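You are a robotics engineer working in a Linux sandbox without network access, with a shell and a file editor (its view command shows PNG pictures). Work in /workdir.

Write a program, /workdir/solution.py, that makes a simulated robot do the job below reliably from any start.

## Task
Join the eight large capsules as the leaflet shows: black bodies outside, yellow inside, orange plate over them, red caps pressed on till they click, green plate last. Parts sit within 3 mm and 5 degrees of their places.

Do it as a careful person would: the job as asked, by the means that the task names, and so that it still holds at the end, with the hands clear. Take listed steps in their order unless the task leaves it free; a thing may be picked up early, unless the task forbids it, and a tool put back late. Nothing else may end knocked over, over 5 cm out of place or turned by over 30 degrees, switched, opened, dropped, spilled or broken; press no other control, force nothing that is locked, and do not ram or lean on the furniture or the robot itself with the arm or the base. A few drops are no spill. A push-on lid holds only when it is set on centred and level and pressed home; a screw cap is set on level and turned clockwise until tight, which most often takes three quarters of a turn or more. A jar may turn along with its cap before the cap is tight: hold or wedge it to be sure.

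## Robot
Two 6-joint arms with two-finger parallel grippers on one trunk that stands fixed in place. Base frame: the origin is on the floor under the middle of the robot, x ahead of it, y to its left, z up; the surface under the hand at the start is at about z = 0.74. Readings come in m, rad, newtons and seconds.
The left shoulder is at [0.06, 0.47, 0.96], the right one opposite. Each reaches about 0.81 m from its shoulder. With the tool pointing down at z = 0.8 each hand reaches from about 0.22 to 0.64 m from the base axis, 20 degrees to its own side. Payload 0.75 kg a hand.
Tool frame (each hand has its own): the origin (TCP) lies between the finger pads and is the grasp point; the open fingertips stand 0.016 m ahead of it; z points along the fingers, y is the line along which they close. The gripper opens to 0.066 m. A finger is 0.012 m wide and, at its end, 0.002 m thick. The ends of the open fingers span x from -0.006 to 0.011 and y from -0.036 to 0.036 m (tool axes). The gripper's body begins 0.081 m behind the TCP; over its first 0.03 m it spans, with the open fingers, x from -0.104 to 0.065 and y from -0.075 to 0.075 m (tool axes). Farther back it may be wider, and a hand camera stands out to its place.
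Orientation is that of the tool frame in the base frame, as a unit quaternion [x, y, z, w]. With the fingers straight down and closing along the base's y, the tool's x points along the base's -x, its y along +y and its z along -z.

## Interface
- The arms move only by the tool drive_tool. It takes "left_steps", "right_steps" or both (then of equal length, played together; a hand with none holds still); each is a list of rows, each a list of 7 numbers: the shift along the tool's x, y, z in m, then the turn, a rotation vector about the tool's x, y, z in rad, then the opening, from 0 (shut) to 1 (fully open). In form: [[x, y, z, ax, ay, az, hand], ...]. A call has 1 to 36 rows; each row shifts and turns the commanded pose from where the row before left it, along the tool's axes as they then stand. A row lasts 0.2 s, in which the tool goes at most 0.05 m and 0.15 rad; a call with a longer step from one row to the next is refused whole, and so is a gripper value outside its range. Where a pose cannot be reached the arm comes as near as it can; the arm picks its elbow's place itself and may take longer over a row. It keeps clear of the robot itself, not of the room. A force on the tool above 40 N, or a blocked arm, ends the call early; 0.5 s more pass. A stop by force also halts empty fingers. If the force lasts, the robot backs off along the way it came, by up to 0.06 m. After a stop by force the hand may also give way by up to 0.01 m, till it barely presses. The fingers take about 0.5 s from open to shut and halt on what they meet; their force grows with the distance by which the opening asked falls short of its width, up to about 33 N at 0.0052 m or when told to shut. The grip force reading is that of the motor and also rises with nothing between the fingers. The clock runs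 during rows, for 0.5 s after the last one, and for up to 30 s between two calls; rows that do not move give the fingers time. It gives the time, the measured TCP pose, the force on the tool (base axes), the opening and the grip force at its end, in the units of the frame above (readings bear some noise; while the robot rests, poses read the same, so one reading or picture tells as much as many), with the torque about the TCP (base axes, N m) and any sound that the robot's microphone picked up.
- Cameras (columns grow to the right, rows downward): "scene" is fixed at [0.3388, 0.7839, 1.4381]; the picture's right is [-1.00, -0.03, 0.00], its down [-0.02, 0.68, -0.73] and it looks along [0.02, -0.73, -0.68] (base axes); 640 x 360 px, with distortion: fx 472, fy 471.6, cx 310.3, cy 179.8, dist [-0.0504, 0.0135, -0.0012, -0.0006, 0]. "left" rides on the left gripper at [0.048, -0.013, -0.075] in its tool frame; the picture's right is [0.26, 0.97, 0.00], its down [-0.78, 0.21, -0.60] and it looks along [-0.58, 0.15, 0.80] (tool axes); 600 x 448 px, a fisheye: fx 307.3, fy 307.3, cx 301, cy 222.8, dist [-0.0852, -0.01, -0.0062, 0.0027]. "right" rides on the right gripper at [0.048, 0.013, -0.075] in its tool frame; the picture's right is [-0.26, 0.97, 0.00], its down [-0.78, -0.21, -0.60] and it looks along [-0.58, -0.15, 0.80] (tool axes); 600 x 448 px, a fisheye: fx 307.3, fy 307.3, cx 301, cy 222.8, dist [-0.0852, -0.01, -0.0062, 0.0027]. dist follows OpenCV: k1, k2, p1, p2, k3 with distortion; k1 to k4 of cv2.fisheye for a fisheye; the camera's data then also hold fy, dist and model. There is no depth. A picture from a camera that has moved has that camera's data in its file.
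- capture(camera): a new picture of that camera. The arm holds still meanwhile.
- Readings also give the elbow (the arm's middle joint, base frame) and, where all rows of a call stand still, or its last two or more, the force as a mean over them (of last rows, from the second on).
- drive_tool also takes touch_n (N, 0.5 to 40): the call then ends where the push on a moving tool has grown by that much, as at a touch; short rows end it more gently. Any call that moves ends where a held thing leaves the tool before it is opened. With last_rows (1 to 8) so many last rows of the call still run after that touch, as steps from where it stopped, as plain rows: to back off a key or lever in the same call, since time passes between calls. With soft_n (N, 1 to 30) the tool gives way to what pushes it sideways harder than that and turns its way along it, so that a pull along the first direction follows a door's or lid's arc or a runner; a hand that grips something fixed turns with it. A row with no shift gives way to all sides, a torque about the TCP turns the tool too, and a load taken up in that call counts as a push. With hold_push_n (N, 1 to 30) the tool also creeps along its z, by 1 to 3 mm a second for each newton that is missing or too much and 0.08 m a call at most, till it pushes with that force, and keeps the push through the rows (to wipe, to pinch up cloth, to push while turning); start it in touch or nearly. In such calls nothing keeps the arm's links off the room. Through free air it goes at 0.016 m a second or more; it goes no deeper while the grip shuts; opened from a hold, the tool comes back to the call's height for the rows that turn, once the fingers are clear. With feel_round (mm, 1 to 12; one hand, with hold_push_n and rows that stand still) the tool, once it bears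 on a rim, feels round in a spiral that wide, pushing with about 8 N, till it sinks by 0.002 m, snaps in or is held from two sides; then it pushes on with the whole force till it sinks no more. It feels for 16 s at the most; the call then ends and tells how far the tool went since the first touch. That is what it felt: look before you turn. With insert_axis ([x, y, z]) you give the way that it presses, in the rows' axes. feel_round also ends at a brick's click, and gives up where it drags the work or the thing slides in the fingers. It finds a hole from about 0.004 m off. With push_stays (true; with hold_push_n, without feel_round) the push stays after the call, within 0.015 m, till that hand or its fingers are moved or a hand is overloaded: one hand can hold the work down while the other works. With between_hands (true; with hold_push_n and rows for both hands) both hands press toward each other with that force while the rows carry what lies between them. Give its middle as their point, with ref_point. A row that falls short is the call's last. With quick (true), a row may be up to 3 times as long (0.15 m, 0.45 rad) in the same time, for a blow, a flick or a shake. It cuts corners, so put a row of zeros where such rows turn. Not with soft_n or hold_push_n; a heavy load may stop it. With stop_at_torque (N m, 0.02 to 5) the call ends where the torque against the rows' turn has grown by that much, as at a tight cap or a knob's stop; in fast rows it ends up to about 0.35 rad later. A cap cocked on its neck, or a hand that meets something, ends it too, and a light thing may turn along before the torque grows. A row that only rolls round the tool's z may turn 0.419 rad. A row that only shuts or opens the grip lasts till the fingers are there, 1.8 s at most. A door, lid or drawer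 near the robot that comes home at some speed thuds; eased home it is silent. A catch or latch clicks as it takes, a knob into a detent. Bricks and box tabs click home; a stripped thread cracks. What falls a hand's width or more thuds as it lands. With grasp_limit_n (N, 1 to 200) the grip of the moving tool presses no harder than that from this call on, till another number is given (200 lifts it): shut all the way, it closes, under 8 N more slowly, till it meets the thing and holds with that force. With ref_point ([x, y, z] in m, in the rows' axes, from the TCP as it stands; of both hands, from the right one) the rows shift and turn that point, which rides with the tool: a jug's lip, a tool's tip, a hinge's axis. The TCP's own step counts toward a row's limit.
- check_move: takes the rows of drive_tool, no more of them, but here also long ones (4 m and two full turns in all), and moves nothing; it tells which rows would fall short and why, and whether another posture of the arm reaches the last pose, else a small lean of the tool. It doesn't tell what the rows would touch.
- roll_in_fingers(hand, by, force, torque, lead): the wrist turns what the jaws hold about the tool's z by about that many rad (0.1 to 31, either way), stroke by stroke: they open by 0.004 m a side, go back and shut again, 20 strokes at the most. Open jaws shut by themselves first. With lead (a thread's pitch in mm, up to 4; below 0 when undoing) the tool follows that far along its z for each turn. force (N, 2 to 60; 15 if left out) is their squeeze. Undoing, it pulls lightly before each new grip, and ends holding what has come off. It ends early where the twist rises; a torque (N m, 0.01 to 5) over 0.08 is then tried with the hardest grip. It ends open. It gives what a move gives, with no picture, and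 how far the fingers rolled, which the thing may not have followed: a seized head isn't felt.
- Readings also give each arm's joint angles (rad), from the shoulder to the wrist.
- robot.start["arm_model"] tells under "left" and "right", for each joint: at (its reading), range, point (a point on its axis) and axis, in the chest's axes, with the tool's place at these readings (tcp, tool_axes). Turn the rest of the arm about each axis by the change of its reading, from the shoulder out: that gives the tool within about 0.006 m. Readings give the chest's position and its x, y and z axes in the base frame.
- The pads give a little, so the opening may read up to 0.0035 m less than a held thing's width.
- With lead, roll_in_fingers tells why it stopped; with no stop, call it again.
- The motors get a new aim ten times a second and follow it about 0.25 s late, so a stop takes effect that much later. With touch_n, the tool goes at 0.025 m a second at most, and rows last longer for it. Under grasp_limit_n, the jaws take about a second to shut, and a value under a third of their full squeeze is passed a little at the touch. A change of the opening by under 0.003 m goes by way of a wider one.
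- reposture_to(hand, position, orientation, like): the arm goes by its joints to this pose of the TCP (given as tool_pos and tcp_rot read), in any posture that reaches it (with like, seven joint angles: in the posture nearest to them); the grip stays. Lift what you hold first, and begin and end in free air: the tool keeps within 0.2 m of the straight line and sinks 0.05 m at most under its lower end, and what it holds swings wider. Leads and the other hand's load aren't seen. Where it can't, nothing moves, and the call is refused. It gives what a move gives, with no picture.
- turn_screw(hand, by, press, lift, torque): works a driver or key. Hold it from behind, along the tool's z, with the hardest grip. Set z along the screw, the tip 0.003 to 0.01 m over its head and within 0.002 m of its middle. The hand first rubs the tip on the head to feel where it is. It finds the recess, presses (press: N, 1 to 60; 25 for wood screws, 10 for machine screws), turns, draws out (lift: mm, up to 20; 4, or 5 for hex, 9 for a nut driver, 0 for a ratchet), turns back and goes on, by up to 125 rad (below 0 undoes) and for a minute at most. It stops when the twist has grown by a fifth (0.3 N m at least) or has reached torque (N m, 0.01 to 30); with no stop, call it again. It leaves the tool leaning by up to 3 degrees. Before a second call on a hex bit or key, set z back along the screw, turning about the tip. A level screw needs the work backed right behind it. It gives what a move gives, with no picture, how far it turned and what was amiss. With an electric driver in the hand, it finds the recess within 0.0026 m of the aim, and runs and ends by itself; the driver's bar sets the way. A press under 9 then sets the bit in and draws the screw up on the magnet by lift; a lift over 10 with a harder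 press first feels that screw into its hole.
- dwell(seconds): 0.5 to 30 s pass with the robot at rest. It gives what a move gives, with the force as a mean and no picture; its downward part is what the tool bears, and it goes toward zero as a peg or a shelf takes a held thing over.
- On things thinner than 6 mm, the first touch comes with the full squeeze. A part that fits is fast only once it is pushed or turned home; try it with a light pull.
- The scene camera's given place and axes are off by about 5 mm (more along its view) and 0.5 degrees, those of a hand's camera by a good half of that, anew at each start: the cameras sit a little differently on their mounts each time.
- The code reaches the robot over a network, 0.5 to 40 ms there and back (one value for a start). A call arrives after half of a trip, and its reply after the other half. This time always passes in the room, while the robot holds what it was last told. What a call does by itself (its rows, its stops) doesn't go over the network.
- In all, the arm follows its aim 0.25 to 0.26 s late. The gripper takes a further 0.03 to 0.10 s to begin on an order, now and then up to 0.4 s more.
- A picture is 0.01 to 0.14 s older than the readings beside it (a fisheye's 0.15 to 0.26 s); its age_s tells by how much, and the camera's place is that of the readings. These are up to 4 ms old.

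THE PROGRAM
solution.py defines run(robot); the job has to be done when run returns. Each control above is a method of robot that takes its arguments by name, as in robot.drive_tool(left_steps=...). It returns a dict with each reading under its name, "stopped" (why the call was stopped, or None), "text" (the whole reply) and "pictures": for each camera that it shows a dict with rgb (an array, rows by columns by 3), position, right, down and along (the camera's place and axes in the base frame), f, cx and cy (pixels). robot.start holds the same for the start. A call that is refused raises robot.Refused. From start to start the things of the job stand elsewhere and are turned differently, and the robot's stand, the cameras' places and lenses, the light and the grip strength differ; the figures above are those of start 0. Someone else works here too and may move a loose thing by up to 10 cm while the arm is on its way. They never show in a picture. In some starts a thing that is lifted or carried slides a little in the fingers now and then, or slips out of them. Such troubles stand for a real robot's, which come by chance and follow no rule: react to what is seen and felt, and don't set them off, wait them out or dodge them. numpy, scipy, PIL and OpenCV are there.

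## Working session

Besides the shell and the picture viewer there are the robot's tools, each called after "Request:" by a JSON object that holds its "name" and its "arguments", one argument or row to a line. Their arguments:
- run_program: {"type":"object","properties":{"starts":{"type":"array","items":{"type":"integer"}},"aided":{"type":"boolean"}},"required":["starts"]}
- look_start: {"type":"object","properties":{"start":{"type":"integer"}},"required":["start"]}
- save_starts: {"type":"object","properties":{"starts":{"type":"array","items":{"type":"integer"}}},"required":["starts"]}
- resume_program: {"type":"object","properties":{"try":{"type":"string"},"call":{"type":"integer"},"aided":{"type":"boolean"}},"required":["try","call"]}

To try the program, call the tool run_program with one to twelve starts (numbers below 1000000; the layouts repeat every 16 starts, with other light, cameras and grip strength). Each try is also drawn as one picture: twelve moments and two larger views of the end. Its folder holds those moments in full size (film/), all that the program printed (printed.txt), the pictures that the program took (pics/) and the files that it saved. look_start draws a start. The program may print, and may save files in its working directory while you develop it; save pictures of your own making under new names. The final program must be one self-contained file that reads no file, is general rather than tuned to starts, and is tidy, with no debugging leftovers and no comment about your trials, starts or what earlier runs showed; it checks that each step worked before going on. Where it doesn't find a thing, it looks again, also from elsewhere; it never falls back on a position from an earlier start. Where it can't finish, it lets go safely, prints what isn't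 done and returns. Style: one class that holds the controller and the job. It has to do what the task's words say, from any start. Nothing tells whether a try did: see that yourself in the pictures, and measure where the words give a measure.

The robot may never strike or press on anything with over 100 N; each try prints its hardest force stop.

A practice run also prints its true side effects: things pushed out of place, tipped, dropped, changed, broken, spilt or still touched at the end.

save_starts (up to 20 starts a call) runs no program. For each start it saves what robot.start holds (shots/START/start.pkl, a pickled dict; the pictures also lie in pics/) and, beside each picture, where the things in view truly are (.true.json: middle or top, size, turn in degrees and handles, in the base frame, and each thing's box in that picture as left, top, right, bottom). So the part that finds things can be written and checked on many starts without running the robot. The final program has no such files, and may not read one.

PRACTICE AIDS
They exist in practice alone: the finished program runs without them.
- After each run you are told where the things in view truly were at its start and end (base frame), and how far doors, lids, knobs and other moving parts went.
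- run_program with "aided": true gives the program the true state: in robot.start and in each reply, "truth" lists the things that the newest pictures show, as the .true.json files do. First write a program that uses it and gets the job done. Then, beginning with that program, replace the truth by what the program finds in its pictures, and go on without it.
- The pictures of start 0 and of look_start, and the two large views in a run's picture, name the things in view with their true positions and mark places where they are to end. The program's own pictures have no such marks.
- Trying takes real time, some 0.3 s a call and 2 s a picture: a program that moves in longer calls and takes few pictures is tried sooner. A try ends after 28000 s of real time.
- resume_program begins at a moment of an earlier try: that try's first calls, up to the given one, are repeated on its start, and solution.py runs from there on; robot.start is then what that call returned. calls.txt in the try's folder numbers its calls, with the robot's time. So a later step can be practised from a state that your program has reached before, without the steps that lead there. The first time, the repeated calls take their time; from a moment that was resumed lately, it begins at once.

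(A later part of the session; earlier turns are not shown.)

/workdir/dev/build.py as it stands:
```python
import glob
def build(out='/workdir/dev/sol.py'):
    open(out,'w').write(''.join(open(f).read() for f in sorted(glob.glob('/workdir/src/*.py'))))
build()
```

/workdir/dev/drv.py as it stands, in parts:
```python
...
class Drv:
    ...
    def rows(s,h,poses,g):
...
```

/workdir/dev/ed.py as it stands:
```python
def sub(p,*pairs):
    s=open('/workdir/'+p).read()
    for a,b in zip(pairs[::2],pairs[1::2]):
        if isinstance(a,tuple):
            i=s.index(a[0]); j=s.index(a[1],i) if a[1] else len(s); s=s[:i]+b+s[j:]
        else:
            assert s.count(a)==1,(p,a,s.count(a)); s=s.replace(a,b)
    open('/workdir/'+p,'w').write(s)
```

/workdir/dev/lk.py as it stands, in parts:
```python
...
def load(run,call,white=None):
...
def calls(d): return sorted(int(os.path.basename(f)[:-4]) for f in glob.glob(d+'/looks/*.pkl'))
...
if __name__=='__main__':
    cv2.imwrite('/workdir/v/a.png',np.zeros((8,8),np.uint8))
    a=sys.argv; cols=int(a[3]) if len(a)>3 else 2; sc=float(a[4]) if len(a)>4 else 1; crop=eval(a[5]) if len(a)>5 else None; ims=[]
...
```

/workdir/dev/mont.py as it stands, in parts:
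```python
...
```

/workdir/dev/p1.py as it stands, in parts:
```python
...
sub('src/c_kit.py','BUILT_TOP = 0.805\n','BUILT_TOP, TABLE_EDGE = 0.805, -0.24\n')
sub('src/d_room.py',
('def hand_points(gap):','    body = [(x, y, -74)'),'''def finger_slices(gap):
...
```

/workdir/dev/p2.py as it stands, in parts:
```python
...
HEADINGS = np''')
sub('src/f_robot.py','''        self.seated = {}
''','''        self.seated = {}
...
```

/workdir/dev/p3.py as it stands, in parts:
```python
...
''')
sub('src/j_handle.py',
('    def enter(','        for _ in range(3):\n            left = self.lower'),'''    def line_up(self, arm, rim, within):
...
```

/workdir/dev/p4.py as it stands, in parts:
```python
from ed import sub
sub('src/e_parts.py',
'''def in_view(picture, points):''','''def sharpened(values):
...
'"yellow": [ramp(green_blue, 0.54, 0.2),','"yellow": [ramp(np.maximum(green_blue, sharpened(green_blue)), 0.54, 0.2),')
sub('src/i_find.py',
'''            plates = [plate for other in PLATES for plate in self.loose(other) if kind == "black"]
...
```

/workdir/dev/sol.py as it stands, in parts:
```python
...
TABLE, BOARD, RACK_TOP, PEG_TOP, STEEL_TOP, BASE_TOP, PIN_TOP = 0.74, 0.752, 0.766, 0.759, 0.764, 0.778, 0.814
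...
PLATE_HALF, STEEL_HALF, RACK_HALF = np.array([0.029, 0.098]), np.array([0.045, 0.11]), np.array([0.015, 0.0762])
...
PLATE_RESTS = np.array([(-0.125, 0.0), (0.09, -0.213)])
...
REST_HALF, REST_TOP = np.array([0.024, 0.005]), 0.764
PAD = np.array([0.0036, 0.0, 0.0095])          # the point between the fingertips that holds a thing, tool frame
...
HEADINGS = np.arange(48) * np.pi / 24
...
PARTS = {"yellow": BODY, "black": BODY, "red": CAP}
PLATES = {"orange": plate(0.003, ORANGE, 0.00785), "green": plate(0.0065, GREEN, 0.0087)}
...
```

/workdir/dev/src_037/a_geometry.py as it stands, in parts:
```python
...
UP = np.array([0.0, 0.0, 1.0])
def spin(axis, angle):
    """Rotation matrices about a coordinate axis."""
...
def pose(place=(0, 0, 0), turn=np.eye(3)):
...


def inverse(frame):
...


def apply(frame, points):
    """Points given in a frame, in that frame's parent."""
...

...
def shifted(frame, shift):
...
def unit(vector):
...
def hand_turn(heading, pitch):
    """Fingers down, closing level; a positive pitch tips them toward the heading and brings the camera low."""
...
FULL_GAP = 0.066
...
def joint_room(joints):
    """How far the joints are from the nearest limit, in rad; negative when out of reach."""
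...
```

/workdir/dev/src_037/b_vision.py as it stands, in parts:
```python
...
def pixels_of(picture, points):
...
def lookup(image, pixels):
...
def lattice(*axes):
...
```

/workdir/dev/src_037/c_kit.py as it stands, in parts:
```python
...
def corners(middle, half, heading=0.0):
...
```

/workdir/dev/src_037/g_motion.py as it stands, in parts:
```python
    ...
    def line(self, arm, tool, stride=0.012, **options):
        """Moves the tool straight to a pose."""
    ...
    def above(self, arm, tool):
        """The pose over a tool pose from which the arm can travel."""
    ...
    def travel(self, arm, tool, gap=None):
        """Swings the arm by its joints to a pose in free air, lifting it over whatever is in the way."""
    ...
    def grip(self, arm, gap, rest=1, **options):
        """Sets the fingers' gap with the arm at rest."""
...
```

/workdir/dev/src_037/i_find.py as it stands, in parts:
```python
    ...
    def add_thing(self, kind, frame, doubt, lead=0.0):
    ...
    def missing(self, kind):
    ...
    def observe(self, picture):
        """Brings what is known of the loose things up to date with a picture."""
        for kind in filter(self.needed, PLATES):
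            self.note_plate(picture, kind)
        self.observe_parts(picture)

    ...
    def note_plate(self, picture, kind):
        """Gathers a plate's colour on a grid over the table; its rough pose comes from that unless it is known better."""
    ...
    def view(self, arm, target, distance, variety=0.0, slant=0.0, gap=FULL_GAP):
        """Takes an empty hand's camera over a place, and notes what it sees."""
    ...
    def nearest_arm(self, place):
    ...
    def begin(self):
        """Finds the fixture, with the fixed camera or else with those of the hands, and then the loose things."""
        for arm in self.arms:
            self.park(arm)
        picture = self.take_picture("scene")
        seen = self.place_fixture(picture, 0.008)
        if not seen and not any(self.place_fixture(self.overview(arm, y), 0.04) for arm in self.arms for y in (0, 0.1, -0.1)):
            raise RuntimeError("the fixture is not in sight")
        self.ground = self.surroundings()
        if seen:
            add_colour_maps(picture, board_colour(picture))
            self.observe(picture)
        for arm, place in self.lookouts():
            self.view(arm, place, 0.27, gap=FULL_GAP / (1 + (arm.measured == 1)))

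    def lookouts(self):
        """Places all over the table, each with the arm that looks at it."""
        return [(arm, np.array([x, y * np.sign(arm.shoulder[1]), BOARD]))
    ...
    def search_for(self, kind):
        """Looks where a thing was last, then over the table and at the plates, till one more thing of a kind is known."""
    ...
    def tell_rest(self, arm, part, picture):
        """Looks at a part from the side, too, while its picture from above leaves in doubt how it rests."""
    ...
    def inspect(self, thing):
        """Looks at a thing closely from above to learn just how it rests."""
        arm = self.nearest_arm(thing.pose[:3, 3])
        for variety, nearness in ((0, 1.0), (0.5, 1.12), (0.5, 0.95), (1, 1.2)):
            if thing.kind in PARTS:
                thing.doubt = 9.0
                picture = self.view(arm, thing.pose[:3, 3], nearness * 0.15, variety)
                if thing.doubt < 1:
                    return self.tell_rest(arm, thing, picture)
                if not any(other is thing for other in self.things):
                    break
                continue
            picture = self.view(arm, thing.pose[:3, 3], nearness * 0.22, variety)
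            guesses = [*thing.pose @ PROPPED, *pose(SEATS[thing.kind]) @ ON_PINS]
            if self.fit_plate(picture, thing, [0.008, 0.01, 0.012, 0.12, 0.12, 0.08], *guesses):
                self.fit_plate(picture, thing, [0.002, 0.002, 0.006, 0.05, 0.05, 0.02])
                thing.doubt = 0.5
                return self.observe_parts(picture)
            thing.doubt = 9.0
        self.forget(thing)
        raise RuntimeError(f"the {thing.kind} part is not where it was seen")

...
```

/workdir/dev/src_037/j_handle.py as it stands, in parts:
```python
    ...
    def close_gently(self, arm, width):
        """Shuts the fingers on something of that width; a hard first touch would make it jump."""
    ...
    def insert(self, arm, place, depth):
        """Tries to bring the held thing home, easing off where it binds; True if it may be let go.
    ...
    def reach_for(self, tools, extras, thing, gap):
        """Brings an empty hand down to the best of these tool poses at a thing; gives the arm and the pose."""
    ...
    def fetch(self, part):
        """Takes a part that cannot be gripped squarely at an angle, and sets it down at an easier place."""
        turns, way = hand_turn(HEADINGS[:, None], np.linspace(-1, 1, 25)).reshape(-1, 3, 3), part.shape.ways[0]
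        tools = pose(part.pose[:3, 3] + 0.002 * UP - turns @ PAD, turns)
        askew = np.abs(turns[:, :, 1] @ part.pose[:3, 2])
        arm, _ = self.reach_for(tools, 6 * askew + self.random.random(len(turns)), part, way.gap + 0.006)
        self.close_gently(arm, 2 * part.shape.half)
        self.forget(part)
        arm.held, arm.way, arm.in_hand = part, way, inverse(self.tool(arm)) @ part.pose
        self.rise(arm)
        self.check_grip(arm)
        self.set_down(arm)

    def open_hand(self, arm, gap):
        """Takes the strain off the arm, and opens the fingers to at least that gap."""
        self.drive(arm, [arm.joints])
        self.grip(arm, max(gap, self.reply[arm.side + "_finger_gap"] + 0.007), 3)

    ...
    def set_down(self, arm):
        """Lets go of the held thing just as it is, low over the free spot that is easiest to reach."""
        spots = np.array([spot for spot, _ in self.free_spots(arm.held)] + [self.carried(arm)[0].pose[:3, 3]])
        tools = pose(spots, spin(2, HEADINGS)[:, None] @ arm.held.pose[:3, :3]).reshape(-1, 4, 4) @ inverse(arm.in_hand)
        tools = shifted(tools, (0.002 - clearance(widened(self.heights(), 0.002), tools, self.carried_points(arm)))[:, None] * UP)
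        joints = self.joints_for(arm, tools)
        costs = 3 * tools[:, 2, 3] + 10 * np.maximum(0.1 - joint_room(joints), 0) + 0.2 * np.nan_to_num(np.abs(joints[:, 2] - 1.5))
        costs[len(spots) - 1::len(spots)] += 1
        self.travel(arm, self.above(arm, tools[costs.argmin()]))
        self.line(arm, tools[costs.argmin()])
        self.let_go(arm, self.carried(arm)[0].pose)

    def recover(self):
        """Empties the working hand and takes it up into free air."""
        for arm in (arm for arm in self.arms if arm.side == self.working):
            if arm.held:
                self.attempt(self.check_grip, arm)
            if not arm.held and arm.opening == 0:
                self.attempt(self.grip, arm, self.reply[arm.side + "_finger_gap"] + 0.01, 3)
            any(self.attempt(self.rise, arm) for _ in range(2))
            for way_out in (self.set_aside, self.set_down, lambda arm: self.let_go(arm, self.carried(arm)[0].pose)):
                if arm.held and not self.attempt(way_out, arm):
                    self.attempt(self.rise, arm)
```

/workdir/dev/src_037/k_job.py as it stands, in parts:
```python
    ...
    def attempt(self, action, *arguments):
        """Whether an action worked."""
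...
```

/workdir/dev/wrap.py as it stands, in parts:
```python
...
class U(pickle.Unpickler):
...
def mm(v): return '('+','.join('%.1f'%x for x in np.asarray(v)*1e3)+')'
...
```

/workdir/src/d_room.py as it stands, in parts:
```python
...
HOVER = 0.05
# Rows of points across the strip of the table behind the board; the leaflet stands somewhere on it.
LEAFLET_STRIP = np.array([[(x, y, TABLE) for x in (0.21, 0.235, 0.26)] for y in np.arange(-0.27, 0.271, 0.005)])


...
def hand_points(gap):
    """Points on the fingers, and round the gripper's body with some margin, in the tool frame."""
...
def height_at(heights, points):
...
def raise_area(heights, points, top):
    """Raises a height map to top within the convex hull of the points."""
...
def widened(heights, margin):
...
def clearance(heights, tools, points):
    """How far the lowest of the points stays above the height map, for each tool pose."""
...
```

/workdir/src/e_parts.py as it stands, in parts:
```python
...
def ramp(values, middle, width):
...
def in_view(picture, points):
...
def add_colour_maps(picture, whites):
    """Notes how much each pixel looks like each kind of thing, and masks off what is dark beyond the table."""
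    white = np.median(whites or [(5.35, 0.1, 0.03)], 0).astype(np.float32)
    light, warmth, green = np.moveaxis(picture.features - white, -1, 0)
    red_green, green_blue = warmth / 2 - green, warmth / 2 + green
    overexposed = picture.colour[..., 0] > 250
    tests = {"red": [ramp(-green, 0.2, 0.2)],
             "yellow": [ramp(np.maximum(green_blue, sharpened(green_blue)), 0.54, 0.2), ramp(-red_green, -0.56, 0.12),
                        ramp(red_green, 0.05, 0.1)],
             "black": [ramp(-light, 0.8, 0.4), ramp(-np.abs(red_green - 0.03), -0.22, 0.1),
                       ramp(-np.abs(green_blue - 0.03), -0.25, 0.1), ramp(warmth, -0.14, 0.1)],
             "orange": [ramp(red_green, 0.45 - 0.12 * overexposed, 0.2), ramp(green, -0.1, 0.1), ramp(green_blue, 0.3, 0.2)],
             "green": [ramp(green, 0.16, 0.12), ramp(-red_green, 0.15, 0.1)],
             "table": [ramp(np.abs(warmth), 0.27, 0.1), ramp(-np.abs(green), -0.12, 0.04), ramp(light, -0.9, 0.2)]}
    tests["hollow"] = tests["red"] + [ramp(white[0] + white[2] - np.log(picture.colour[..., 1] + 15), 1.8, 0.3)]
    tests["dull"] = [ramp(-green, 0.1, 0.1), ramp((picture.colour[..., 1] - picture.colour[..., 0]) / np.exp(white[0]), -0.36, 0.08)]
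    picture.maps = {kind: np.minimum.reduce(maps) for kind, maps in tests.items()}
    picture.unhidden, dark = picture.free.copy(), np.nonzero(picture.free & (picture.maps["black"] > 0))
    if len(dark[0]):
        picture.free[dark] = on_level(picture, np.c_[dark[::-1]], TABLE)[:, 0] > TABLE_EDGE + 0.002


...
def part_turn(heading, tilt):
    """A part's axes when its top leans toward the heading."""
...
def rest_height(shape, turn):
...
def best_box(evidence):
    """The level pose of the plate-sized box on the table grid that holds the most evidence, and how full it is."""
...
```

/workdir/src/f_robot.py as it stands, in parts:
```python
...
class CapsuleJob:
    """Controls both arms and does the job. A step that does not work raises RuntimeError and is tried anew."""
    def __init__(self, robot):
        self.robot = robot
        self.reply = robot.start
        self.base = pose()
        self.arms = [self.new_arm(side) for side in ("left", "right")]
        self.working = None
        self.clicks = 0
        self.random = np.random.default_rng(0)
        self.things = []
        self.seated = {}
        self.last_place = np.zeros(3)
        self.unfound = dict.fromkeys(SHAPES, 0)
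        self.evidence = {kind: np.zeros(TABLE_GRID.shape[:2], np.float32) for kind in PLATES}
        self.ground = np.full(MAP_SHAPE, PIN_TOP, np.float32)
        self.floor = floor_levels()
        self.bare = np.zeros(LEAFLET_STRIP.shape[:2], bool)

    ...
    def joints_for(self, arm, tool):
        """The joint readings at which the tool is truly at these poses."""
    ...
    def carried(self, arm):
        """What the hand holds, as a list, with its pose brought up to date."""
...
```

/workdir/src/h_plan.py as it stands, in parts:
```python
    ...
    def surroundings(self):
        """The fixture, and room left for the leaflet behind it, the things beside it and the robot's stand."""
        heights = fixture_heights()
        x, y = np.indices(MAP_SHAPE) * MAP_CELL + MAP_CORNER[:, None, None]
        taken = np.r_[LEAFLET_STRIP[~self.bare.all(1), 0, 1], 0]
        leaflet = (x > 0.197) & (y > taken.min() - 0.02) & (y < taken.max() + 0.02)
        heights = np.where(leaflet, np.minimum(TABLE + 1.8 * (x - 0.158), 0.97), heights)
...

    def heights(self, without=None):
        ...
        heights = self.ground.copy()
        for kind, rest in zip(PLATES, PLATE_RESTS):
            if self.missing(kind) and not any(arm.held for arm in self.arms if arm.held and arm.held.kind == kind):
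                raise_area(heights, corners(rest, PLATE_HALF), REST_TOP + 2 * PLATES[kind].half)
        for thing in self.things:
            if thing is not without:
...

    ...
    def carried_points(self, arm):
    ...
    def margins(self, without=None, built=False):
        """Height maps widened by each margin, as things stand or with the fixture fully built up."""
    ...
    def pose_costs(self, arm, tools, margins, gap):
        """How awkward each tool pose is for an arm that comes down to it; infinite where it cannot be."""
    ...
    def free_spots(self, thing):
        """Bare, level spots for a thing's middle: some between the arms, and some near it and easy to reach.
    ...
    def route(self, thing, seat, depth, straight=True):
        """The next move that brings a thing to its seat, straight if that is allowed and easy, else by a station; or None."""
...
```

```bash
cd /workdir; python - <<'EOF'
import sys; sys.path.insert(0,'/workdir/dev')
from ed import sub
sub('src/h_plan.py','''        for kind, rest in zip(PLATES, PLATE_RESTS):
            if self.missing(kind) and not any(arm.held for arm in self.arms if arm.held and arm.held.kind == kind):
                raise_area(heights, corners(rest, PLATE_HALF), REST_TOP + 2 * PLATES[kind].half)
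''','')
sub('src/i_find.py','''gap=FULL_GAP / (1 + (arm.measured == 1)))
''','''gap=FULL_GAP / (1 + (arm.measured == 1)))
        for kind in filter(self.missing, PLATES):
            self.search_for(kind)
''',
'''        """Brings what is known of the loose things up to date with a picture."""
''','''        """Brings what is known of the leaflet's place and of the loose things up to date with a picture."""
        self.bare |= in_view(picture, LEAFLET_STRIP) & (lookup(picture.maps["table"], pixels_of(picture, LEAFLET_STRIP)) > 0.5)
        self.ground = self.surroundings()
''',
'''        self.ground = self.surroundings()
        if seen:
''','''        self.ground = self.surroundings()
        if seen:
''',
'''        """Looks at a thing closely from above to learn just how it rests."""
        arm = self.nearest_arm(thing.pose[:3, 3])
        for variety, nearness in ((0, 1.0), (0.5, 1.12), (0.5, 0.95), (1, 1.2)):
            if thing.kind in PARTS:
                thing.doubt = 9.0
                picture = self.view(arm, thing.pose[:3, 3], nearness * 0.15, variety)
                if thing.doubt < 1:
                    return self.tell_rest(arm, thing, picture)
                if not any(other is thing for other in self.things):
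                    break
                continue
''','''        """Looks at a thing closely from above to learn just how it rests; where glare hides it, from a slant."""
        arm = self.nearest_arm(thing.pose[:3, 3])
        for variety, nearness, slant in ((0, 1.0, 0), (0.5, 1.12, 0.3), (0.5, 0.95, 0), (1, 1.2, 0.3)):
            if thing.kind in PARTS:
                thing.doubt = 9.0
                picture = self.view(arm, thing.pose[:3, 3], nearness * 0.15, variety, slant)
                if thing.doubt < 1:
                    return self.tell_rest(arm, thing, picture)
                if not any(other is thing for other in self.things):
                    if slant:
                        break
                    self.things.append(thing)
                continue
''')
sub('src/j_handle.py',
'''        """Takes a part that cannot be gripped squarely at an angle, and sets it down at an easier place."""
        turns, way = hand_turn(HEADINGS[:, None], np.linspace(-1, 1, 25)).reshape(-1, 3, 3), part.shape.ways[0]
        tools = pose(part.pose[:3, 3] + 0.002 * UP - turns @ PAD, turns)
        askew = np.abs(turns[:, :, 1] @ part.pose[:3, 2])
        arm, _ = self.reach_for(tools, 6 * askew + self.random.random(len(turns)), part, way.gap + 0.006)
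        self.close_gently(arm, 2 * part.shape.half)
''','''        """Takes a part that cannot be gripped squarely lightly and at an angle, and sets it down at an easier place."""
        turns, way = hand_turn(HEADINGS[:, None], np.linspace(-1, 1, 49)).reshape(-1, 3, 3), part.shape.ways[0]
        lifts = np.array([[0.002], [0.0035], [0.005]])
        tools = pose(part.pose[:3, 3] + lifts[:, None] * UP - turns @ PAD, turns).reshape(-1, 4, 4)
        costs = 10 * np.abs(turns[:, :, 1] @ part.pose[:3, 2]) + 300 * lifts + self.random.random(len(turns))
        arm, _ = self.reach_for(tools, costs.ravel(), part, way.gap + 0.006)
        self.grip(arm, 0, 14, grasp_limit_n=6)
''',
'''self.reply[arm.side + "_finger_gap"] + 0.007), 3)''','''self.reply[arm.side + "_finger_gap"] + 0.007), 3, grasp_limit_n=200)''',
'''                self.attempt(self.grip, arm, self.reply[arm.side + "_finger_gap"] + 0.01, 3)
''','''                self.attempt(self.open_hand, arm, 0)
''',
'''        """Lets go of the held thing just as it is, low over the free spot that is easiest to reach."""
        spots = np.array([spot for spot, _ in self.free_spots(arm.held)] + [self.carried(arm)[0].pose[:3, 3]])
        tools = pose(spots, spin(2, HEADINGS)[:, None] @ arm.held.pose[:3, :3]).reshape(-1, 4, 4) @ inverse(arm.in_hand)
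        tools = shifted(tools, (0.002 - clearance(widened(self.heights(), 0.002), tools, self.carried_points(arm)))[:, None] * UP)
        joints = self.joints_for(arm, tools)
        costs = 3 * tools[:, 2, 3] + 10 * np.maximum(0.1 - joint_room(joints), 0) + 0.2 * np.nan_to_num(np.abs(joints[:, 2] - 1.5))
        costs[len(spots) - 1::len(spots)] += 1
        self.travel(arm, self.above(arm, tools[costs.argmin()]))
        self.line(arm, tools[costs.argmin()])
''','''        """Lets go of the held thing just as it is, low over a free spot that is roomy and easy to reach."""
        heights, here = self.heights(), self.carried(arm)[0].pose
        spots = np.array([here[:3, 3], *(spot for spot, _ in self.free_spots(arm.held))])
        tools = pose(spots, spin(2, HEADINGS)[:, None] @ here[:3, :3]) @ inverse(arm.in_hand)
        lifts = 0.002 - clearance(widened(heights, 0.002), tools, self.carried_points(arm))
        tools, cramped = shifted(tools, lifts[..., None] * UP), height_at(widened(heights, 0.045), spots) - spots[:, 2]
        joints = self.joints_for(arm, tools)
        costs = 50 * lifts + 20 * cramped + 10 * np.maximum(0.1 - joint_room(joints), 0) + 0.2 * np.abs(joints[..., 2] - 1.5)
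        costs[:, 0] = np.nan_to_num(joint_room(joints[:, 0]) < 0) + 3
        tool = tools.reshape(-1, 4, 4)[np.nan_to_num(costs, nan=9).argmin()]
        self.travel(arm, self.above(arm, tool))
        self.line(arm, tool)
''')
EOF
python dev/build.py; grep -n "def apply" -A6 src/a_geometry.py
```

```text
42:def apply(frame, points):
43-    """Points given in a frame, in that frame's parent."""
44-    points = np.asarray(points, float)
45-    shift = frame[..., :3, 3] if points.ndim == 1 else frame[..., None, :3, 3]
46-    return (frame[..., :3, :3] @ points.T).swapaxes(-1, -min(points.ndim, 2)) + shift
47-
48-
```

```bash
cd /workdir; python - <<'EOF'
import sys; sys.path.insert(0,'/workdir/dev')
from ed import sub
sub('src/j_handle.py',
'''        spots = np.array([here[:3, 3], *(spot for spot, _ in self.free_spots(arm.held))])
''','''        spots = np.array([np.r_[here[:2, 3], BOARD], *(spot for spot, _ in self.free_spots(arm.held))])
''',
'''        costs[:, 0] = np.nan_to_num(joint_room(joints[:, 0]) < 0) + 3
        tool = tools.reshape(-1, 4, 4)[np.nan_to_num(costs, nan=9).argmin()]
''','''        costs[:, 0] += 2
        tool = tools.reshape(-1, 4, 4)[np.nanargmin(costs)]
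''')
EOF
python dev/build.py; cd dev; cat > e54.py <<'EOF'
from lk import *
class Stop(Exception): pass
for d in ('033_start46','035_start78','037_start110'):
    d='../runs/'+d; n=int([l for l in open(d+'/dev.log') if 'FETCH' in l][0].split()[0])
    f=max((f for f in glob.glob(d+'/state_*') if int(f.split('state_')[1].split('_')[0])<=n),key=lambda f:int(f.split('state_')[1].split('_')[0]))
    job=CapsuleJob.__new__(CapsuleJob); job.__dict__.update(U(open(f,'rb')).load())
    th=min(job.things,key=lambda t:np.linalg.norm(t.pose[:2,3]-(.173,-.248))); arm=job.arms[1]
    def reach_for(tools,extras,thing,gap):
        t=time.time(); c=job.pose_costs(arm,tools,job.margins(thing),gap); k=(c+extras).argmin(); T=tools[k]
        print(d,'feasible',np.isfinite(c).sum(),'cost %.1f'%c[k],'askew %.0f'%np.degrees(np.arcsin(abs(T[:3,1]@th.pose[:3,2]))),'pitch %.0f'%np.degrees(np.arcsin(-T[2,0])),'lift',mm(apply(T,PAD)-th.pose[:3,3]),'joints',job.joints_for(arm,T).round(2).tolist(),'%.1fs'%(time.time()-t))
        arm.joints=job.joints_for(arm,T); return arm,T
    job.reach_for=reach_for; job.grip=job.rise=job.check_grip=job.travel=lambda *a,**k:None
    def line(a,T): print('   put at',mm((T@arm.in_hand)[:3,3]),'heading %.0f'%np.degrees(np.arctan2(*(T@arm.in_hand)[1::-1,2]))); raise Stop
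    job.line=line
    try: job.fetch(th)
    except Stop: pass
EOF
python e54.py
```

```text
../runs/033_start46 feasible 7 cost 2.2 askew 30 pitch 50 lift (0.0,0.0,2.0) joints [0.28, 1.19, 0.83, 0.58, 0.35, -0.75] 0.0s
   put at (-160.0,-244.0,763.3) heading 78
../runs/035_start78 feasible 10 cost 2.1 askew 33 pitch 50 lift (0.0,0.0,2.0) joints [0.28, 1.19, 0.83, 0.59, 0.35, -0.76] 0.0s
   put at (-160.0,-244.0,763.3) heading 75
../runs/037_start110 feasible 5 cost 3.8 askew 33 pitch 48 lift (0.0,0.0,2.0) joints [0.28, 1.22, 0.75, 0.44, 0.43, -0.61] 0.0s
   put at (-160.0,-244.0,762.3) heading 79
```

```bash
cd /workdir/dev; cat > e55.py <<'EOF'
from lk import *
job=CapsuleJob.__new__(CapsuleJob); job.__dict__.update(U(open('../runs/037_start110/state_792_t1362.50.pkl','rb')).load())
th=min(job.things,key=lambda t:np.linalg.norm(t.pose[:2,3]-(.173,-.248))); arm=job.arms[1]; print(mm(apply(job.base,arm.shoulder)),mm(th.pose[:3,3]),arm.errors[6:9])
H=job.heights(th); pts=hand_points(.043)
for h in (-5,5,15,25,32):
  for p in (42,45,48,51):
    R=hand_turn(np.radians(h),np.radians(p)); T=pose(th.pose[:3,3]+.005*UP-R@PAD,R); pl=apply(T,pts); c=pl[:,2]-height_at(H,pl); k=c.argmin()
    print(h,p,'j2 %.3f j5 %.2f'%tuple(job.joints_for(arm,T)[[1,4]]),'clear %.1f'%(c[k]*1e3),mm(pts[k]),mm(pl[k]))
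EOF
python e55.py
```

```text
(-510.2,-478.9,960.1) (173.2,-248.1,748.3) [-0. -0. -0.]
-5 42 j2 nan j5 nan clear 4.2 (63.0,-12.7,-64.0) (79.1,-252.5,768.2)
-5 45 j2 1.334 j5 0.72 clear -0.7 (63.0,-12.7,-64.0) (78.5,-252.5,763.3)
-5 48 j2 1.288 j5 0.63 clear -5.6 (63.0,-12.7,-64.0) (78.1,-252.5,758.4)
-5 51 j2 1.262 j5 0.57 clear -10.6 (63.0,-12.7,-64.0) (78.0,-252.4,753.4)
5 42 j2 1.291 j5 0.66 clear 5.4 (8.8,21.5,15.5) (171.5,-226.6,745.4)
5 45 j2 1.245 j5 0.54 clear 0.7 (70.0,12.7,-73.0) (67.2,-244.6,764.7)
5 48 j2 1.215 j5 0.45 clear -4.8 (70.0,12.7,-73.0) (66.8,-244.7,759.2)
5 51 j2 1.196 j5 0.37 clear -10.4 (70.0,12.7,-73.0) (66.6,-244.7,753.6)
15 42 j2 1.253 j5 0.57 clear 4.2 (63.0,25.3,-64.0) (76.5,-247.7,768.2)
15 45 j2 1.214 j5 0.46 clear -0.7 (63.0,25.3,-64.0) (75.9,-247.9,763.3)
15 48 j2 1.188 j5 0.35 clear -5.6 (63.0,25.3,-64.0) (75.5,-248.0,758.4)
15 51 j2 1.170 j5 0.25 clear -10.6 (63.0,25.3,-64.0) (75.4,-248.0,753.4)
25 42 j2 1.260 j5 0.59 clear 4.2 (63.0,38.0,-64.0) (72.6,-253.1,768.2)
25 45 j2 1.219 j5 0.47 clear -0.7 (63.0,38.0,-64.0) (72.0,-253.3,763.3)
25 48 j2 1.193 j5 0.37 clear -5.6 (63.0,38.0,-64.0) (71.6,-253.5,758.4)
25 51 j2 1.175 j5 0.28 clear -10.6 (63.0,38.0,-64.0) (71.5,-253.6,753.4)
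32 42 j2 1.293 j5 0.66 clear 5.4 (8.8,21.5,15.5) (162.0,-229.7,745.4)
32 45 j2 1.246 j5 0.55 clear 5.4 (8.8,21.5,15.5) (162.3,-229.5,745.4)
32 48 j2 1.216 j5 0.45 clear 5.4 (8.8,21.5,15.5) (162.7,-229.3,745.4)
32 51 j2 1.197 j5 0.38 clear 1.4 (63.0,-12.7,-64.0) (99.8,-308.9,753.4)
```

```bash
cd /workdir/dev; cat > e56.py <<'EOF'
from lk import *
from multiprocessing import Pool
def one(d):
    bare=np.zeros(LEAFLET_STRIP.shape[:2],bool); job=CapsuleJob.__new__(CapsuleJob)
    f=min(glob.glob(d+'/state_*'),key=lambda f:int(f.split('state_')[1].split('_')[0])); job.__dict__.update(U(open(f,'rb')).load())
    job.things=[]; job.evidence={k:v*0 for k,v in job.evidence.items()}; out=[]
    for n,c in enumerate(calls(d)):
        l=U(open(f'{d}/looks/{c}.pkl','rb')).load()
        if l['caller']!='view': continue
        p,l=load(d,c)
        bare|=in_view(p,LEAFLET_STRIP)&(lookup(p.maps['table'],pixels_of(p,LEAFLET_STRIP))>.5)
        if n<14: job.note_plate(p,'orange')
        if n==13: full,box=best_box(job.evidence['orange']); t=LEAFLET_STRIP[~bare.all(1),0,1]; out=[int(d.split('start')[1])%16,d[-3:],'orange %.2f %s'%(full,mm(box[:2,3])),mm([t.min(),t.max()])]
    t=LEAFLET_STRIP[~bare.all(1),0,1]; return out+[mm([t.min(),t.max()]),int(bare.all(1)[(LEAFLET_STRIP[:,0,1]>t.min())&(LEAFLET_STRIP[:,0,1]<t.max())].sum())]
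with Pool(2) as P_: R=P_.map(one,sorted(glob.glob('/workdir/runs/03[567]_start*')))
for r in sorted(R): print(*r)
EOF
time python e56.py
```

```text
multiprocessing.pool.RemoteTraceback: 
"""
Traceback (most recent call last):
  File "/workdir/dev/e56.py", line 11, in one
    bare|=in_view(p,LEAFLET_STRIP)&(lookup(p.maps['table'],pixels_of(p,LEAFLET_STRIP))>.5)
ValueError: operands could not be broadcast together with shapes (109,3) (3,109) (109,3) 
"""

The above exception was the direct cause of the following exception:

Traceback (most recent call last):
  File "/workdir/dev/e56.py", line 15, in <module>
    with Pool(2) as P_: R=P_.map(one,sorted(glob.glob('/workdir/runs/03[567]_start*')))
                          ~~~~~~^^^^^^^^^^^^^^^^^^^^^^^^^^^^^^^^^^^^^^^^^^^^^^^^^^^^^^^
ValueError: operands could not be broadcast together with shapes (109,3) (3,109) (109,3) 

real	0m0.721s
user	0m0.911s
sys	0m0.192s
```

```bash
cd /workdir; python - <<'EOF'
import sys; sys.path.insert(0,'/workdir/dev')
from ed import sub
sub('src/d_room.py','''# Rows of points across the strip of the table behind the board; the leaflet stands somewhere on it.
LEAFLET_STRIP = np.array([[(x, y, TABLE) for x in (0.21, 0.235, 0.26)] for y in np.arange(-0.27, 0.271, 0.005)])
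''','''# Points on the strip of the table behind the board; the leaflet stands somewhere on it.
LEAFLET_STRIP = lattice((0.21, 0.235, 0.26), np.arange(-0.27, 0.271, 0.005), TABLE)
''')
sub('src/f_robot.py','np.zeros(LEAFLET_STRIP.shape[:2], bool)','np.zeros(len(LEAFLET_STRIP), bool)')
sub('src/h_plan.py','np.r_[LEAFLET_STRIP[~self.bare.all(1), 0, 1], 0]','np.r_[LEAFLET_STRIP[~self.bare, 1], 0]')
sub('dev/e56.py','np.zeros(LEAFLET_STRIP.shape[:2],bool)','np.zeros(len(LEAFLET_STRIP),bool)',
"t=LEAFLET_STRIP[~bare.all(1),0,1]; out","t=LEAFLET_STRIP[~bare,1]; out",
"t=LEAFLET_STRIP[~bare.all(1),0,1]; return out+[mm([t.min(),t.max()]),int(bare.all(1)[(LEAFLET_STRIP[:,0,1]>t.min())&(LEAFLET_STRIP[:,0,1]<t.max())].sum())]","t=LEAFLET_STRIP[~bare,1]; return out+[mm([t.min(),t.max()]),bare.reshape(-1,3)[30:80].sum(0).tolist()]")
EOF
cd dev; time python e56.py
```

```text
0 t80 orange 0.32 (-128.0,-4.0) (-220.0,230.0) (-190.0,230.0) [22, 1, 3]
1 t65 orange 0.22 (-128.0,-4.0) (-220.0,185.0) (-220.0,185.0) [19, 4, 6]
1 t81 orange 0.28 (-128.0,-4.0) (-215.0,270.0) (-215.0,185.0) [19, 2, 4]
1 t97 orange 0.37 (-128.0,-4.0) (-270.0,185.0) (-210.0,185.0) [19, 3, 3]
2 t66 orange 0.24 (-128.0,-4.0) (-185.0,270.0) (-180.0,240.0) [28, 0, 3]
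3 t67 orange 0.05 (-128.0,-4.0) (-205.0,235.0) (-205.0,225.0) [30, 0, 1]
3 t83 orange 0.10 (-128.0,0.0) (-205.0,235.0) (-205.0,235.0) [31, 0, 2]
3 t99 orange 0.20 (-128.0,-4.0) (-270.0,225.0) (-270.0,220.0) [34, 10, 29]
4 100 orange 0.34 (-128.0,-4.0) (-225.0,215.0) (-225.0,215.0) [0, 3, 2]
4 t68 orange 0.27 (-128.0,-4.0) (-230.0,260.0) (-210.0,260.0) [0, 9, 2]
4 t84 orange 0.23 (-128.0,-4.0) (-225.0,270.0) (-225.0,220.0) [1, 4, 8]
5 101 orange 0.21 (-128.0,-4.0) (-145.0,270.0) (-145.0,270.0) [0, 0, 0]
5 t69 orange 0.30 (-128.0,-4.0) (-145.0,270.0) (-145.0,270.0) [0, 0, 0]
5 t85 orange 0.40 (-128.0,-4.0) (-145.0,270.0) (-145.0,270.0) [0, 0, 1]
6 102 orange 0.26 (-128.0,-4.0) (-210.0,230.0) (-200.0,230.0) [13, 5, 11]
6 t86 orange 0.34 (-128.0,-4.0) (-215.0,235.0) (-200.0,235.0) [12, 8, 8]
7 103 orange 0.29 (-128.0,-4.0) (-270.0,270.0) (-140.0,270.0) [0, 4, 3]
7 t71 orange 0.00 (288.0,60.0) (-145.0,270.0) (-140.0,270.0) [0, 6, 3]
7 t87 orange 0.28 (-128.0,-4.0) (-140.0,270.0) (-140.0,270.0) [0, 1, 0]
8 t72 orange 0.26 (-128.0,-4.0) (-255.0,270.0) (-245.0,260.0) [8, 5, 5]
10 106 orange 0.23 (-128.0,-4.0) (-150.0,270.0) (-150.0,270.0) [0, 0, 3]
10 t74 orange 0.23 (-128.0,-4.0) (-150.0,270.0) (-150.0,270.0) [1, 2, 3]
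10 t90 orange 0.33 (-128.0,-4.0) (-150.0,270.0) (-150.0,270.0) [0, 0, 2]
11 107 orange 0.25 (-128.0,0.0) (-225.0,210.0) (-220.0,200.0) [6, 15, 11]
11 t75 orange 0.34 (-128.0,-4.0) (-270.0,210.0) (-220.0,210.0) [7, 4, 0]
11 t91 orange 0.35 (-128.0,-4.0) (-270.0,210.0) (-220.0,210.0) [3, 5, 1]
12 108 orange 0.31 (-128.0,-4.0) (-270.0,270.0) (-170.0,270.0) [23, 8, 0]
12 t76 orange 0.00 (300.0,-36.0) (-170.0,255.0) (-170.0,255.0) [21, 3, 3]
12 t92 orange 0.35 (-128.0,-4.0) (-170.0,255.0) (-170.0,255.0) [23, 3, 4]
13 109 orange 0.00 (276.0,-504.0) (-240.0,270.0) (-120.0,270.0) [5, 0, 0]
13 t77 orange 0.32 (-128.0,-4.0) (-120.0,270.0) (-120.0,270.0) [1, 1, 0]
13 t93 orange 0.34 (-128.0,-4.0) (-120.0,270.0) (-120.0,270.0) [1, 2, 1]
14 110 orange 0.20 (-128.0,-4.0) (-270.0,270.0) (-195.0,230.0) [31, 15, 5]
14 t78 orange 0.25 (-128.0,-4.0) (-270.0,270.0) (-190.0,225.0) [22, 4, 5]
14 t94 orange 0.32 (-128.0,-4.0) (-270.0,270.0) (-190.0,235.0) [22, 4, 3]
15 111 orange 0.32 (-128.0,-4.0) (-245.0,270.0) (-185.0,270.0) [20, 1, 6]
real	1m25.617s
user	2m28.354s
sys	0m5.182s
```

```bash
cd /workdir/dev; cat > e57.py <<'EOF'
from lk import *
ims=[]
G=np.dstack(np.meshgrid(np.arange(-0.08,-0.17,-0.002),np.arange(.11,-.11,-0.002),.77,indexing='ij'))
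for d in ('035_start67','035_start71','035_start76','037_start109','036_start83'):
    d='../runs/'+d; rows=[[],[]]
    for c in calls(d)[:14]:
        p,l=load(d,c); pts=G.reshape(-1,3); ok=in_view(p,pts)&(unit(p.camera[:3,3]-pts)[:,2]>.55)
        if ok.mean()<.25: continue
        px=pixels_of(p,pts)
        rows[0].append((lookup(p.rgb,px)*ok[:,None]).reshape(*G.shape[:2],3)); rows[1].append(np.repeat((lookup(p.maps['orange'],px)*255*ok)[:,None],3,1).reshape(*G.shape[:2],3))
    for r in rows: ims.append(np.hstack((r+[r[0]*0]*12)[:11]))
cv2.imwrite('/workdir/v/a.png',np.vstack(ims).astype(np.uint8)[...,::-1])
EOF
python e57.py
```

```text
(no output)
```

View /workdir/v/a.png

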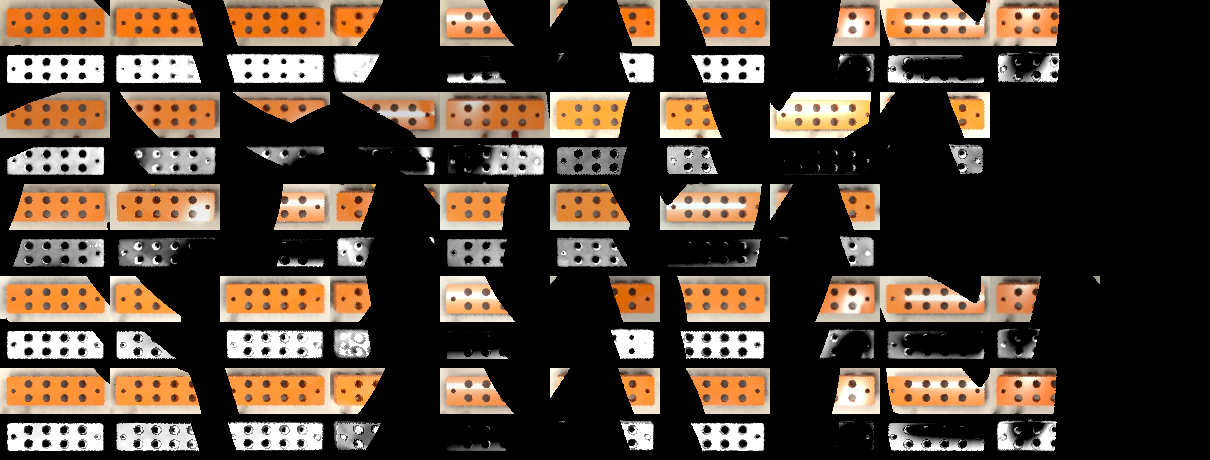

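```bash
cd /workdir/dev; cat > e58.py <<'EOF'
from lk import *
rows=[]
plate=np.array([(x-.125,y,.77) for x in (-.025,0,.025) for y in (-.072,-.036,0,.036,.072)])
wood=lattice(np.arange(-.2,.15,.02),np.arange(.4,.56,.02),TABLE); rack=np.array([(x+s,y+t,RACK_TOP) for x,y in RACKS for s in (-.011,.011) for t in (-.04,0,.04)])
for d in sorted(glob.glob('/workdir/runs/03[3567]_start*')):
    R=collections.defaultdict(list)
    for c in calls(d)[:14]:
        p,l=load(d,c)
        for name,pts in (('p',plate),('w',wood),('r',rack)):
            ok=in_view(p,pts)&(unit(p.camera[:3,3]-pts)[:,2]>.55)
            if ok.sum()<6: continue
            px=pixels_of(p,pts[ok]); f=lookup(p.features,px)-l['white']; R[l['side'],name].append(np.median(f[:,1]/2-f[:,2]+0.12*(lookup(p.colour,px)[:,0]>250)))
    for side in ('left','right'):
        if R[side,'p']: rows.append([np.percentile(R[side,'p'],70)]+[np.max(R[side,k]) if R[side,k] else np.nan for k in 'wr'])
rows=np.array(rows); print(np.nanpercentile(rows,[0,5,25,50,75,95,100],axis=0).T.round(2).tolist())
EOF
python e58.py
```

```text
[[0.36, 0.45, 0.53, 0.59, 0.62, 0.65, 0.72], [0.12, 0.13, 0.14, 0.14, 0.2, 0.24, 0.24], [0.15, 0.19, 0.2, 0.21, 0.21, 0.29, 0.37]]
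```

```bash
cd /workdir; grep -n '"orange"\]' src/*.py | cut -c1-120; python - <<'EOF'
import sys; sys.path.insert(0,'/workdir/dev')
from ed import sub
sub('src/e_parts.py','''    overexposed = picture.colour[..., 0] > 250
''','','ramp(red_green, 0.45 - 0.12 * overexposed, 0.2)','ramp(red_green, 0.36, 0.15)')
sub('src/h_plan.py','np.r_[LEAFLET_STRIP[~self.bare, 1], 0]','np.r_[LEAFLET_STRIP[~self.bare, 1], -0.11, 0.11]')
EOF
cd dev; sed -i 's/03\[567\]_start/03[57]_start/; s/if l\[.caller.\]!=.view.: continue/if n>13: break/' e56.py; python e56.py | awk '{print $2,$4,$5}' | tr '\n' ';'
cat > e59.py <<'EOF'
"""Reachability of parts at random places, for fixture origins."""
from lk import *
from multiprocessing import Pool
def one(a):
    O,seed=a; rnd=np.random.default_rng(seed)
    job=CapsuleJob.__new__(CapsuleJob); job.__dict__.update(U(open('../runs/037_start110/state_792_t1362.50.pkl','rb')).load())
    job.base=inverse(pose((*O,0))); job.bare=np.abs(LEAFLET_STRIP[:,1])>.21; job.ground=job.surroundings(); all_things=[t for t in job.things if t.seated]; out=[]
    for n in range(40):
        kind,tilt=[('red',0),('red',0),('red',2.04),('red',2.67),('red',np.pi),('black',0),('black',0),('black',np.pi/2)][n%8]
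        job.things=list(all_things) if kind=='red' else []
        if kind!='red': job.add_thing('orange',pose((-.125,0,.767)),.5)
        room=widened(job.heights(),.024)
        while True:
            xy=rnd.uniform((-.225,-.38),(.175,.38))
            if xy[0]>.14 and abs(xy[1])<.23 and rnd.random()<.5: continue
            lev=float(height_at(job.floor,xy)); inset=(BOARD_HALF-np.abs(xy-BOARD_MIDDLE)).min()
            if height_at(room,xy)<=BOARD+1e-4 and (inset>.01 or inset<-.018): break
        turn=part_turn(rnd.uniform(0,6.28),tilt); job.add_thing(kind,pose(np.r_[xy,lev+rest_height(SHAPES[kind],turn)],turn),.5); th=job.things[-1]
        m=job.route(th,STEPS[16 if kind=='red' else 7][1],.014); res='route' if m else 'none'
        if not m:
            turns=hand_turn(HEADINGS[:, None], np.linspace(-1, 1, 49)).reshape(-1, 3, 3); lifts = np.array([[0.002], [0.0035], [0.005]])
            tools = pose(th.pose[:3, 3] + lifts[:, None] * UP - turns @ PAD, turns).reshape(-1, 4, 4); ask=np.tile(np.abs(turns[:, :, 1] @ th.pose[:3, 2]),3)
            mg=job.margins(th); c=np.min([job.pose_costs(arm,tools,mg,.043) for arm in job.arms],0)
            if np.isfinite(c).any(): res='fetch %.0f'%np.degrees(np.arcsin(ask[(c+10*ask).argmin()]))
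        out.append((O,kind,round(np.degrees(tilt)),(xy*1e3).round().astype(int).tolist(),res,m and round(m.cost,1)))
    return out
with Pool(2) as P_: R=sum(P_.map(one,[(o,k) for k,o in enumerate([(.47,.01),(.47,-.09),(.52,.11),(.52,-.04),(.52,.06),(.52,-.09),(.57,.11),(.57,.01)])]),[])
pickle.dump(R,open('e59.pkl','wb'))
for key in sorted({(r[1],r[2]) for r in R}):
    print(key,collections.Counter(r[4].split()[0] for r in R if (r[1],r[2])==key))
for r in R:
    if r[4]!='route': print(*r[:5])
EOF
time python e59.py
```

```text
src/c_kit.py:105:         ("orange", SEATS["orange"], 0.036),
src/f_robot.py:137:        outline = rim_outline(np.vstack([LANDMARKS, PLATES["orange"].edges + np.r_[PLATE_RESTS[0], RE
t65 0.31 (-128.0,-4.0);t97 0.39 (-128.0,-4.0);t66 0.35 (-128.0,-4.0);t67 0.07 (-128.0,0.0);t99 0.30 (-128.0,-4.0);100 0.40 (-128.0,-4.0);t68 0.29 (-128.0,-4.0);101 0.31 (-128.0,-4.0);t69 0.35 (-128.0,-4.0);102 0.30 (-128.0,-4.0);103 0.35 (-128.0,-4.0);t71 0.00 (300.0,172.0);t72 0.30 (-128.0,-4.0);106 0.30 (-128.0,-4.0);t74 0.29 (-128.0,-4.0);107 0.39 (-128.0,0.0);t75 0.39 (-128.0,-4.0);108 0.35 (-128.0,-4.0);t76 0.20 (-128.0,-4.0);109 0.10 (-128.0,0.0);t77 0.39 (-128.0,-4.0);110 0.31 (-128.0,-4.0);t78 0.34 (-128.0,-4.0);111 0.37 (-128.0,-4.0);('black', 0) Counter({'route': 77, 'fetch': 3})
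('black', 90) Counter({'route': 37, 'fetch': 2, 'none': 1})
('red', 0) Counter({'route': 77, 'none': 3})
('red', 117) Counter({'route': 33, 'fetch': 5, 'none': 2})
('red', 153) Counter({'route': 33, 'fetch': 6, 'none': 1})
('red', 180) Counter({'route': 38, 'none': 1, 'fetch': 1})
(0.47, 0.01) red 153 [146, -45] fetch 16
(0.47, -0.09) red 117 [-222, 111] fetch 23
(0.52, 0.11) red 153 [85, -138] fetch 18
(0.52, 0.11) black 0 [-185, -351] fetch 0
(0.52, 0.11) black 90 [109, -87] fetch 20
(0.52, 0.11) black 0 [-106, -373] fetch 0
(0.52, 0.11) red 153 [160, -335] fetch 7
(0.52, -0.04) red 153 [158, -164] fetch 8
(0.52, 0.06) red 0 [169, -99] none
(0.52, 0.06) black 90 [75, -88] fetch 5
(0.52, -0.09) red 117 [72, 133] fetch 28
(0.57, 0.11) red 117 [170, 311] fetch 34
(0.57, 0.11) red 153 [4, -142] fetch 8
(0.57, 0.11) red 117 [173, 38] none
(0.57, 0.11) red 180 [154, -111] none
(0.57, 0.11) black 0 [81, -207] fetch 0
(0.57, 0.11) red 117 [99, 79] fetch 13
(0.57, 0.11) red 153 [97, -116] none
(0.57, 0.11) black 90 [84, -95] none
(0.57, 0.01) red 117 [94, -24] none
(0.57, 0.01) red 117 [102, -92] fetch 45
(0.57, 0.01) red 153 [30, 134] fetch 12
(0.57, 0.01) red 180 [162, -217] fetch 0
(0.57, 0.01) red 0 [167, 12] none
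(0.57, 0.01) red 0 [72, 61] none
real	6m17.367s
user	11m39.770s
sys	0m20.373s
```

```bash
cd /workdir; python dev/build.py; python dev/unused.py; diff -r dev/src_037 src | grep -c '^[<>]'; cat solution.py
```

```text
once: ['__init__', 'borderMode', 'borderType', 'fx', 'indexing', 'initial', 'invalid', 'nan', 'returnPoints', 'return_inverse']
press_down {'seat'}
undefined: {'cv2', 'np', 're', 'trouble', 'Rotation', 'SimpleNamespace'}
self? set()
long [(707, 144), (914, 138), (1032, 155), (1133, 136), (1190, 136), (1246, 140), (1247, 137), (1294, 141), (1441, 137), (1726, 140)]
72
import sys; sys.path.insert(0,'/workdir/dev'); import wrap
def run(robot): wrap.run(robot)
```

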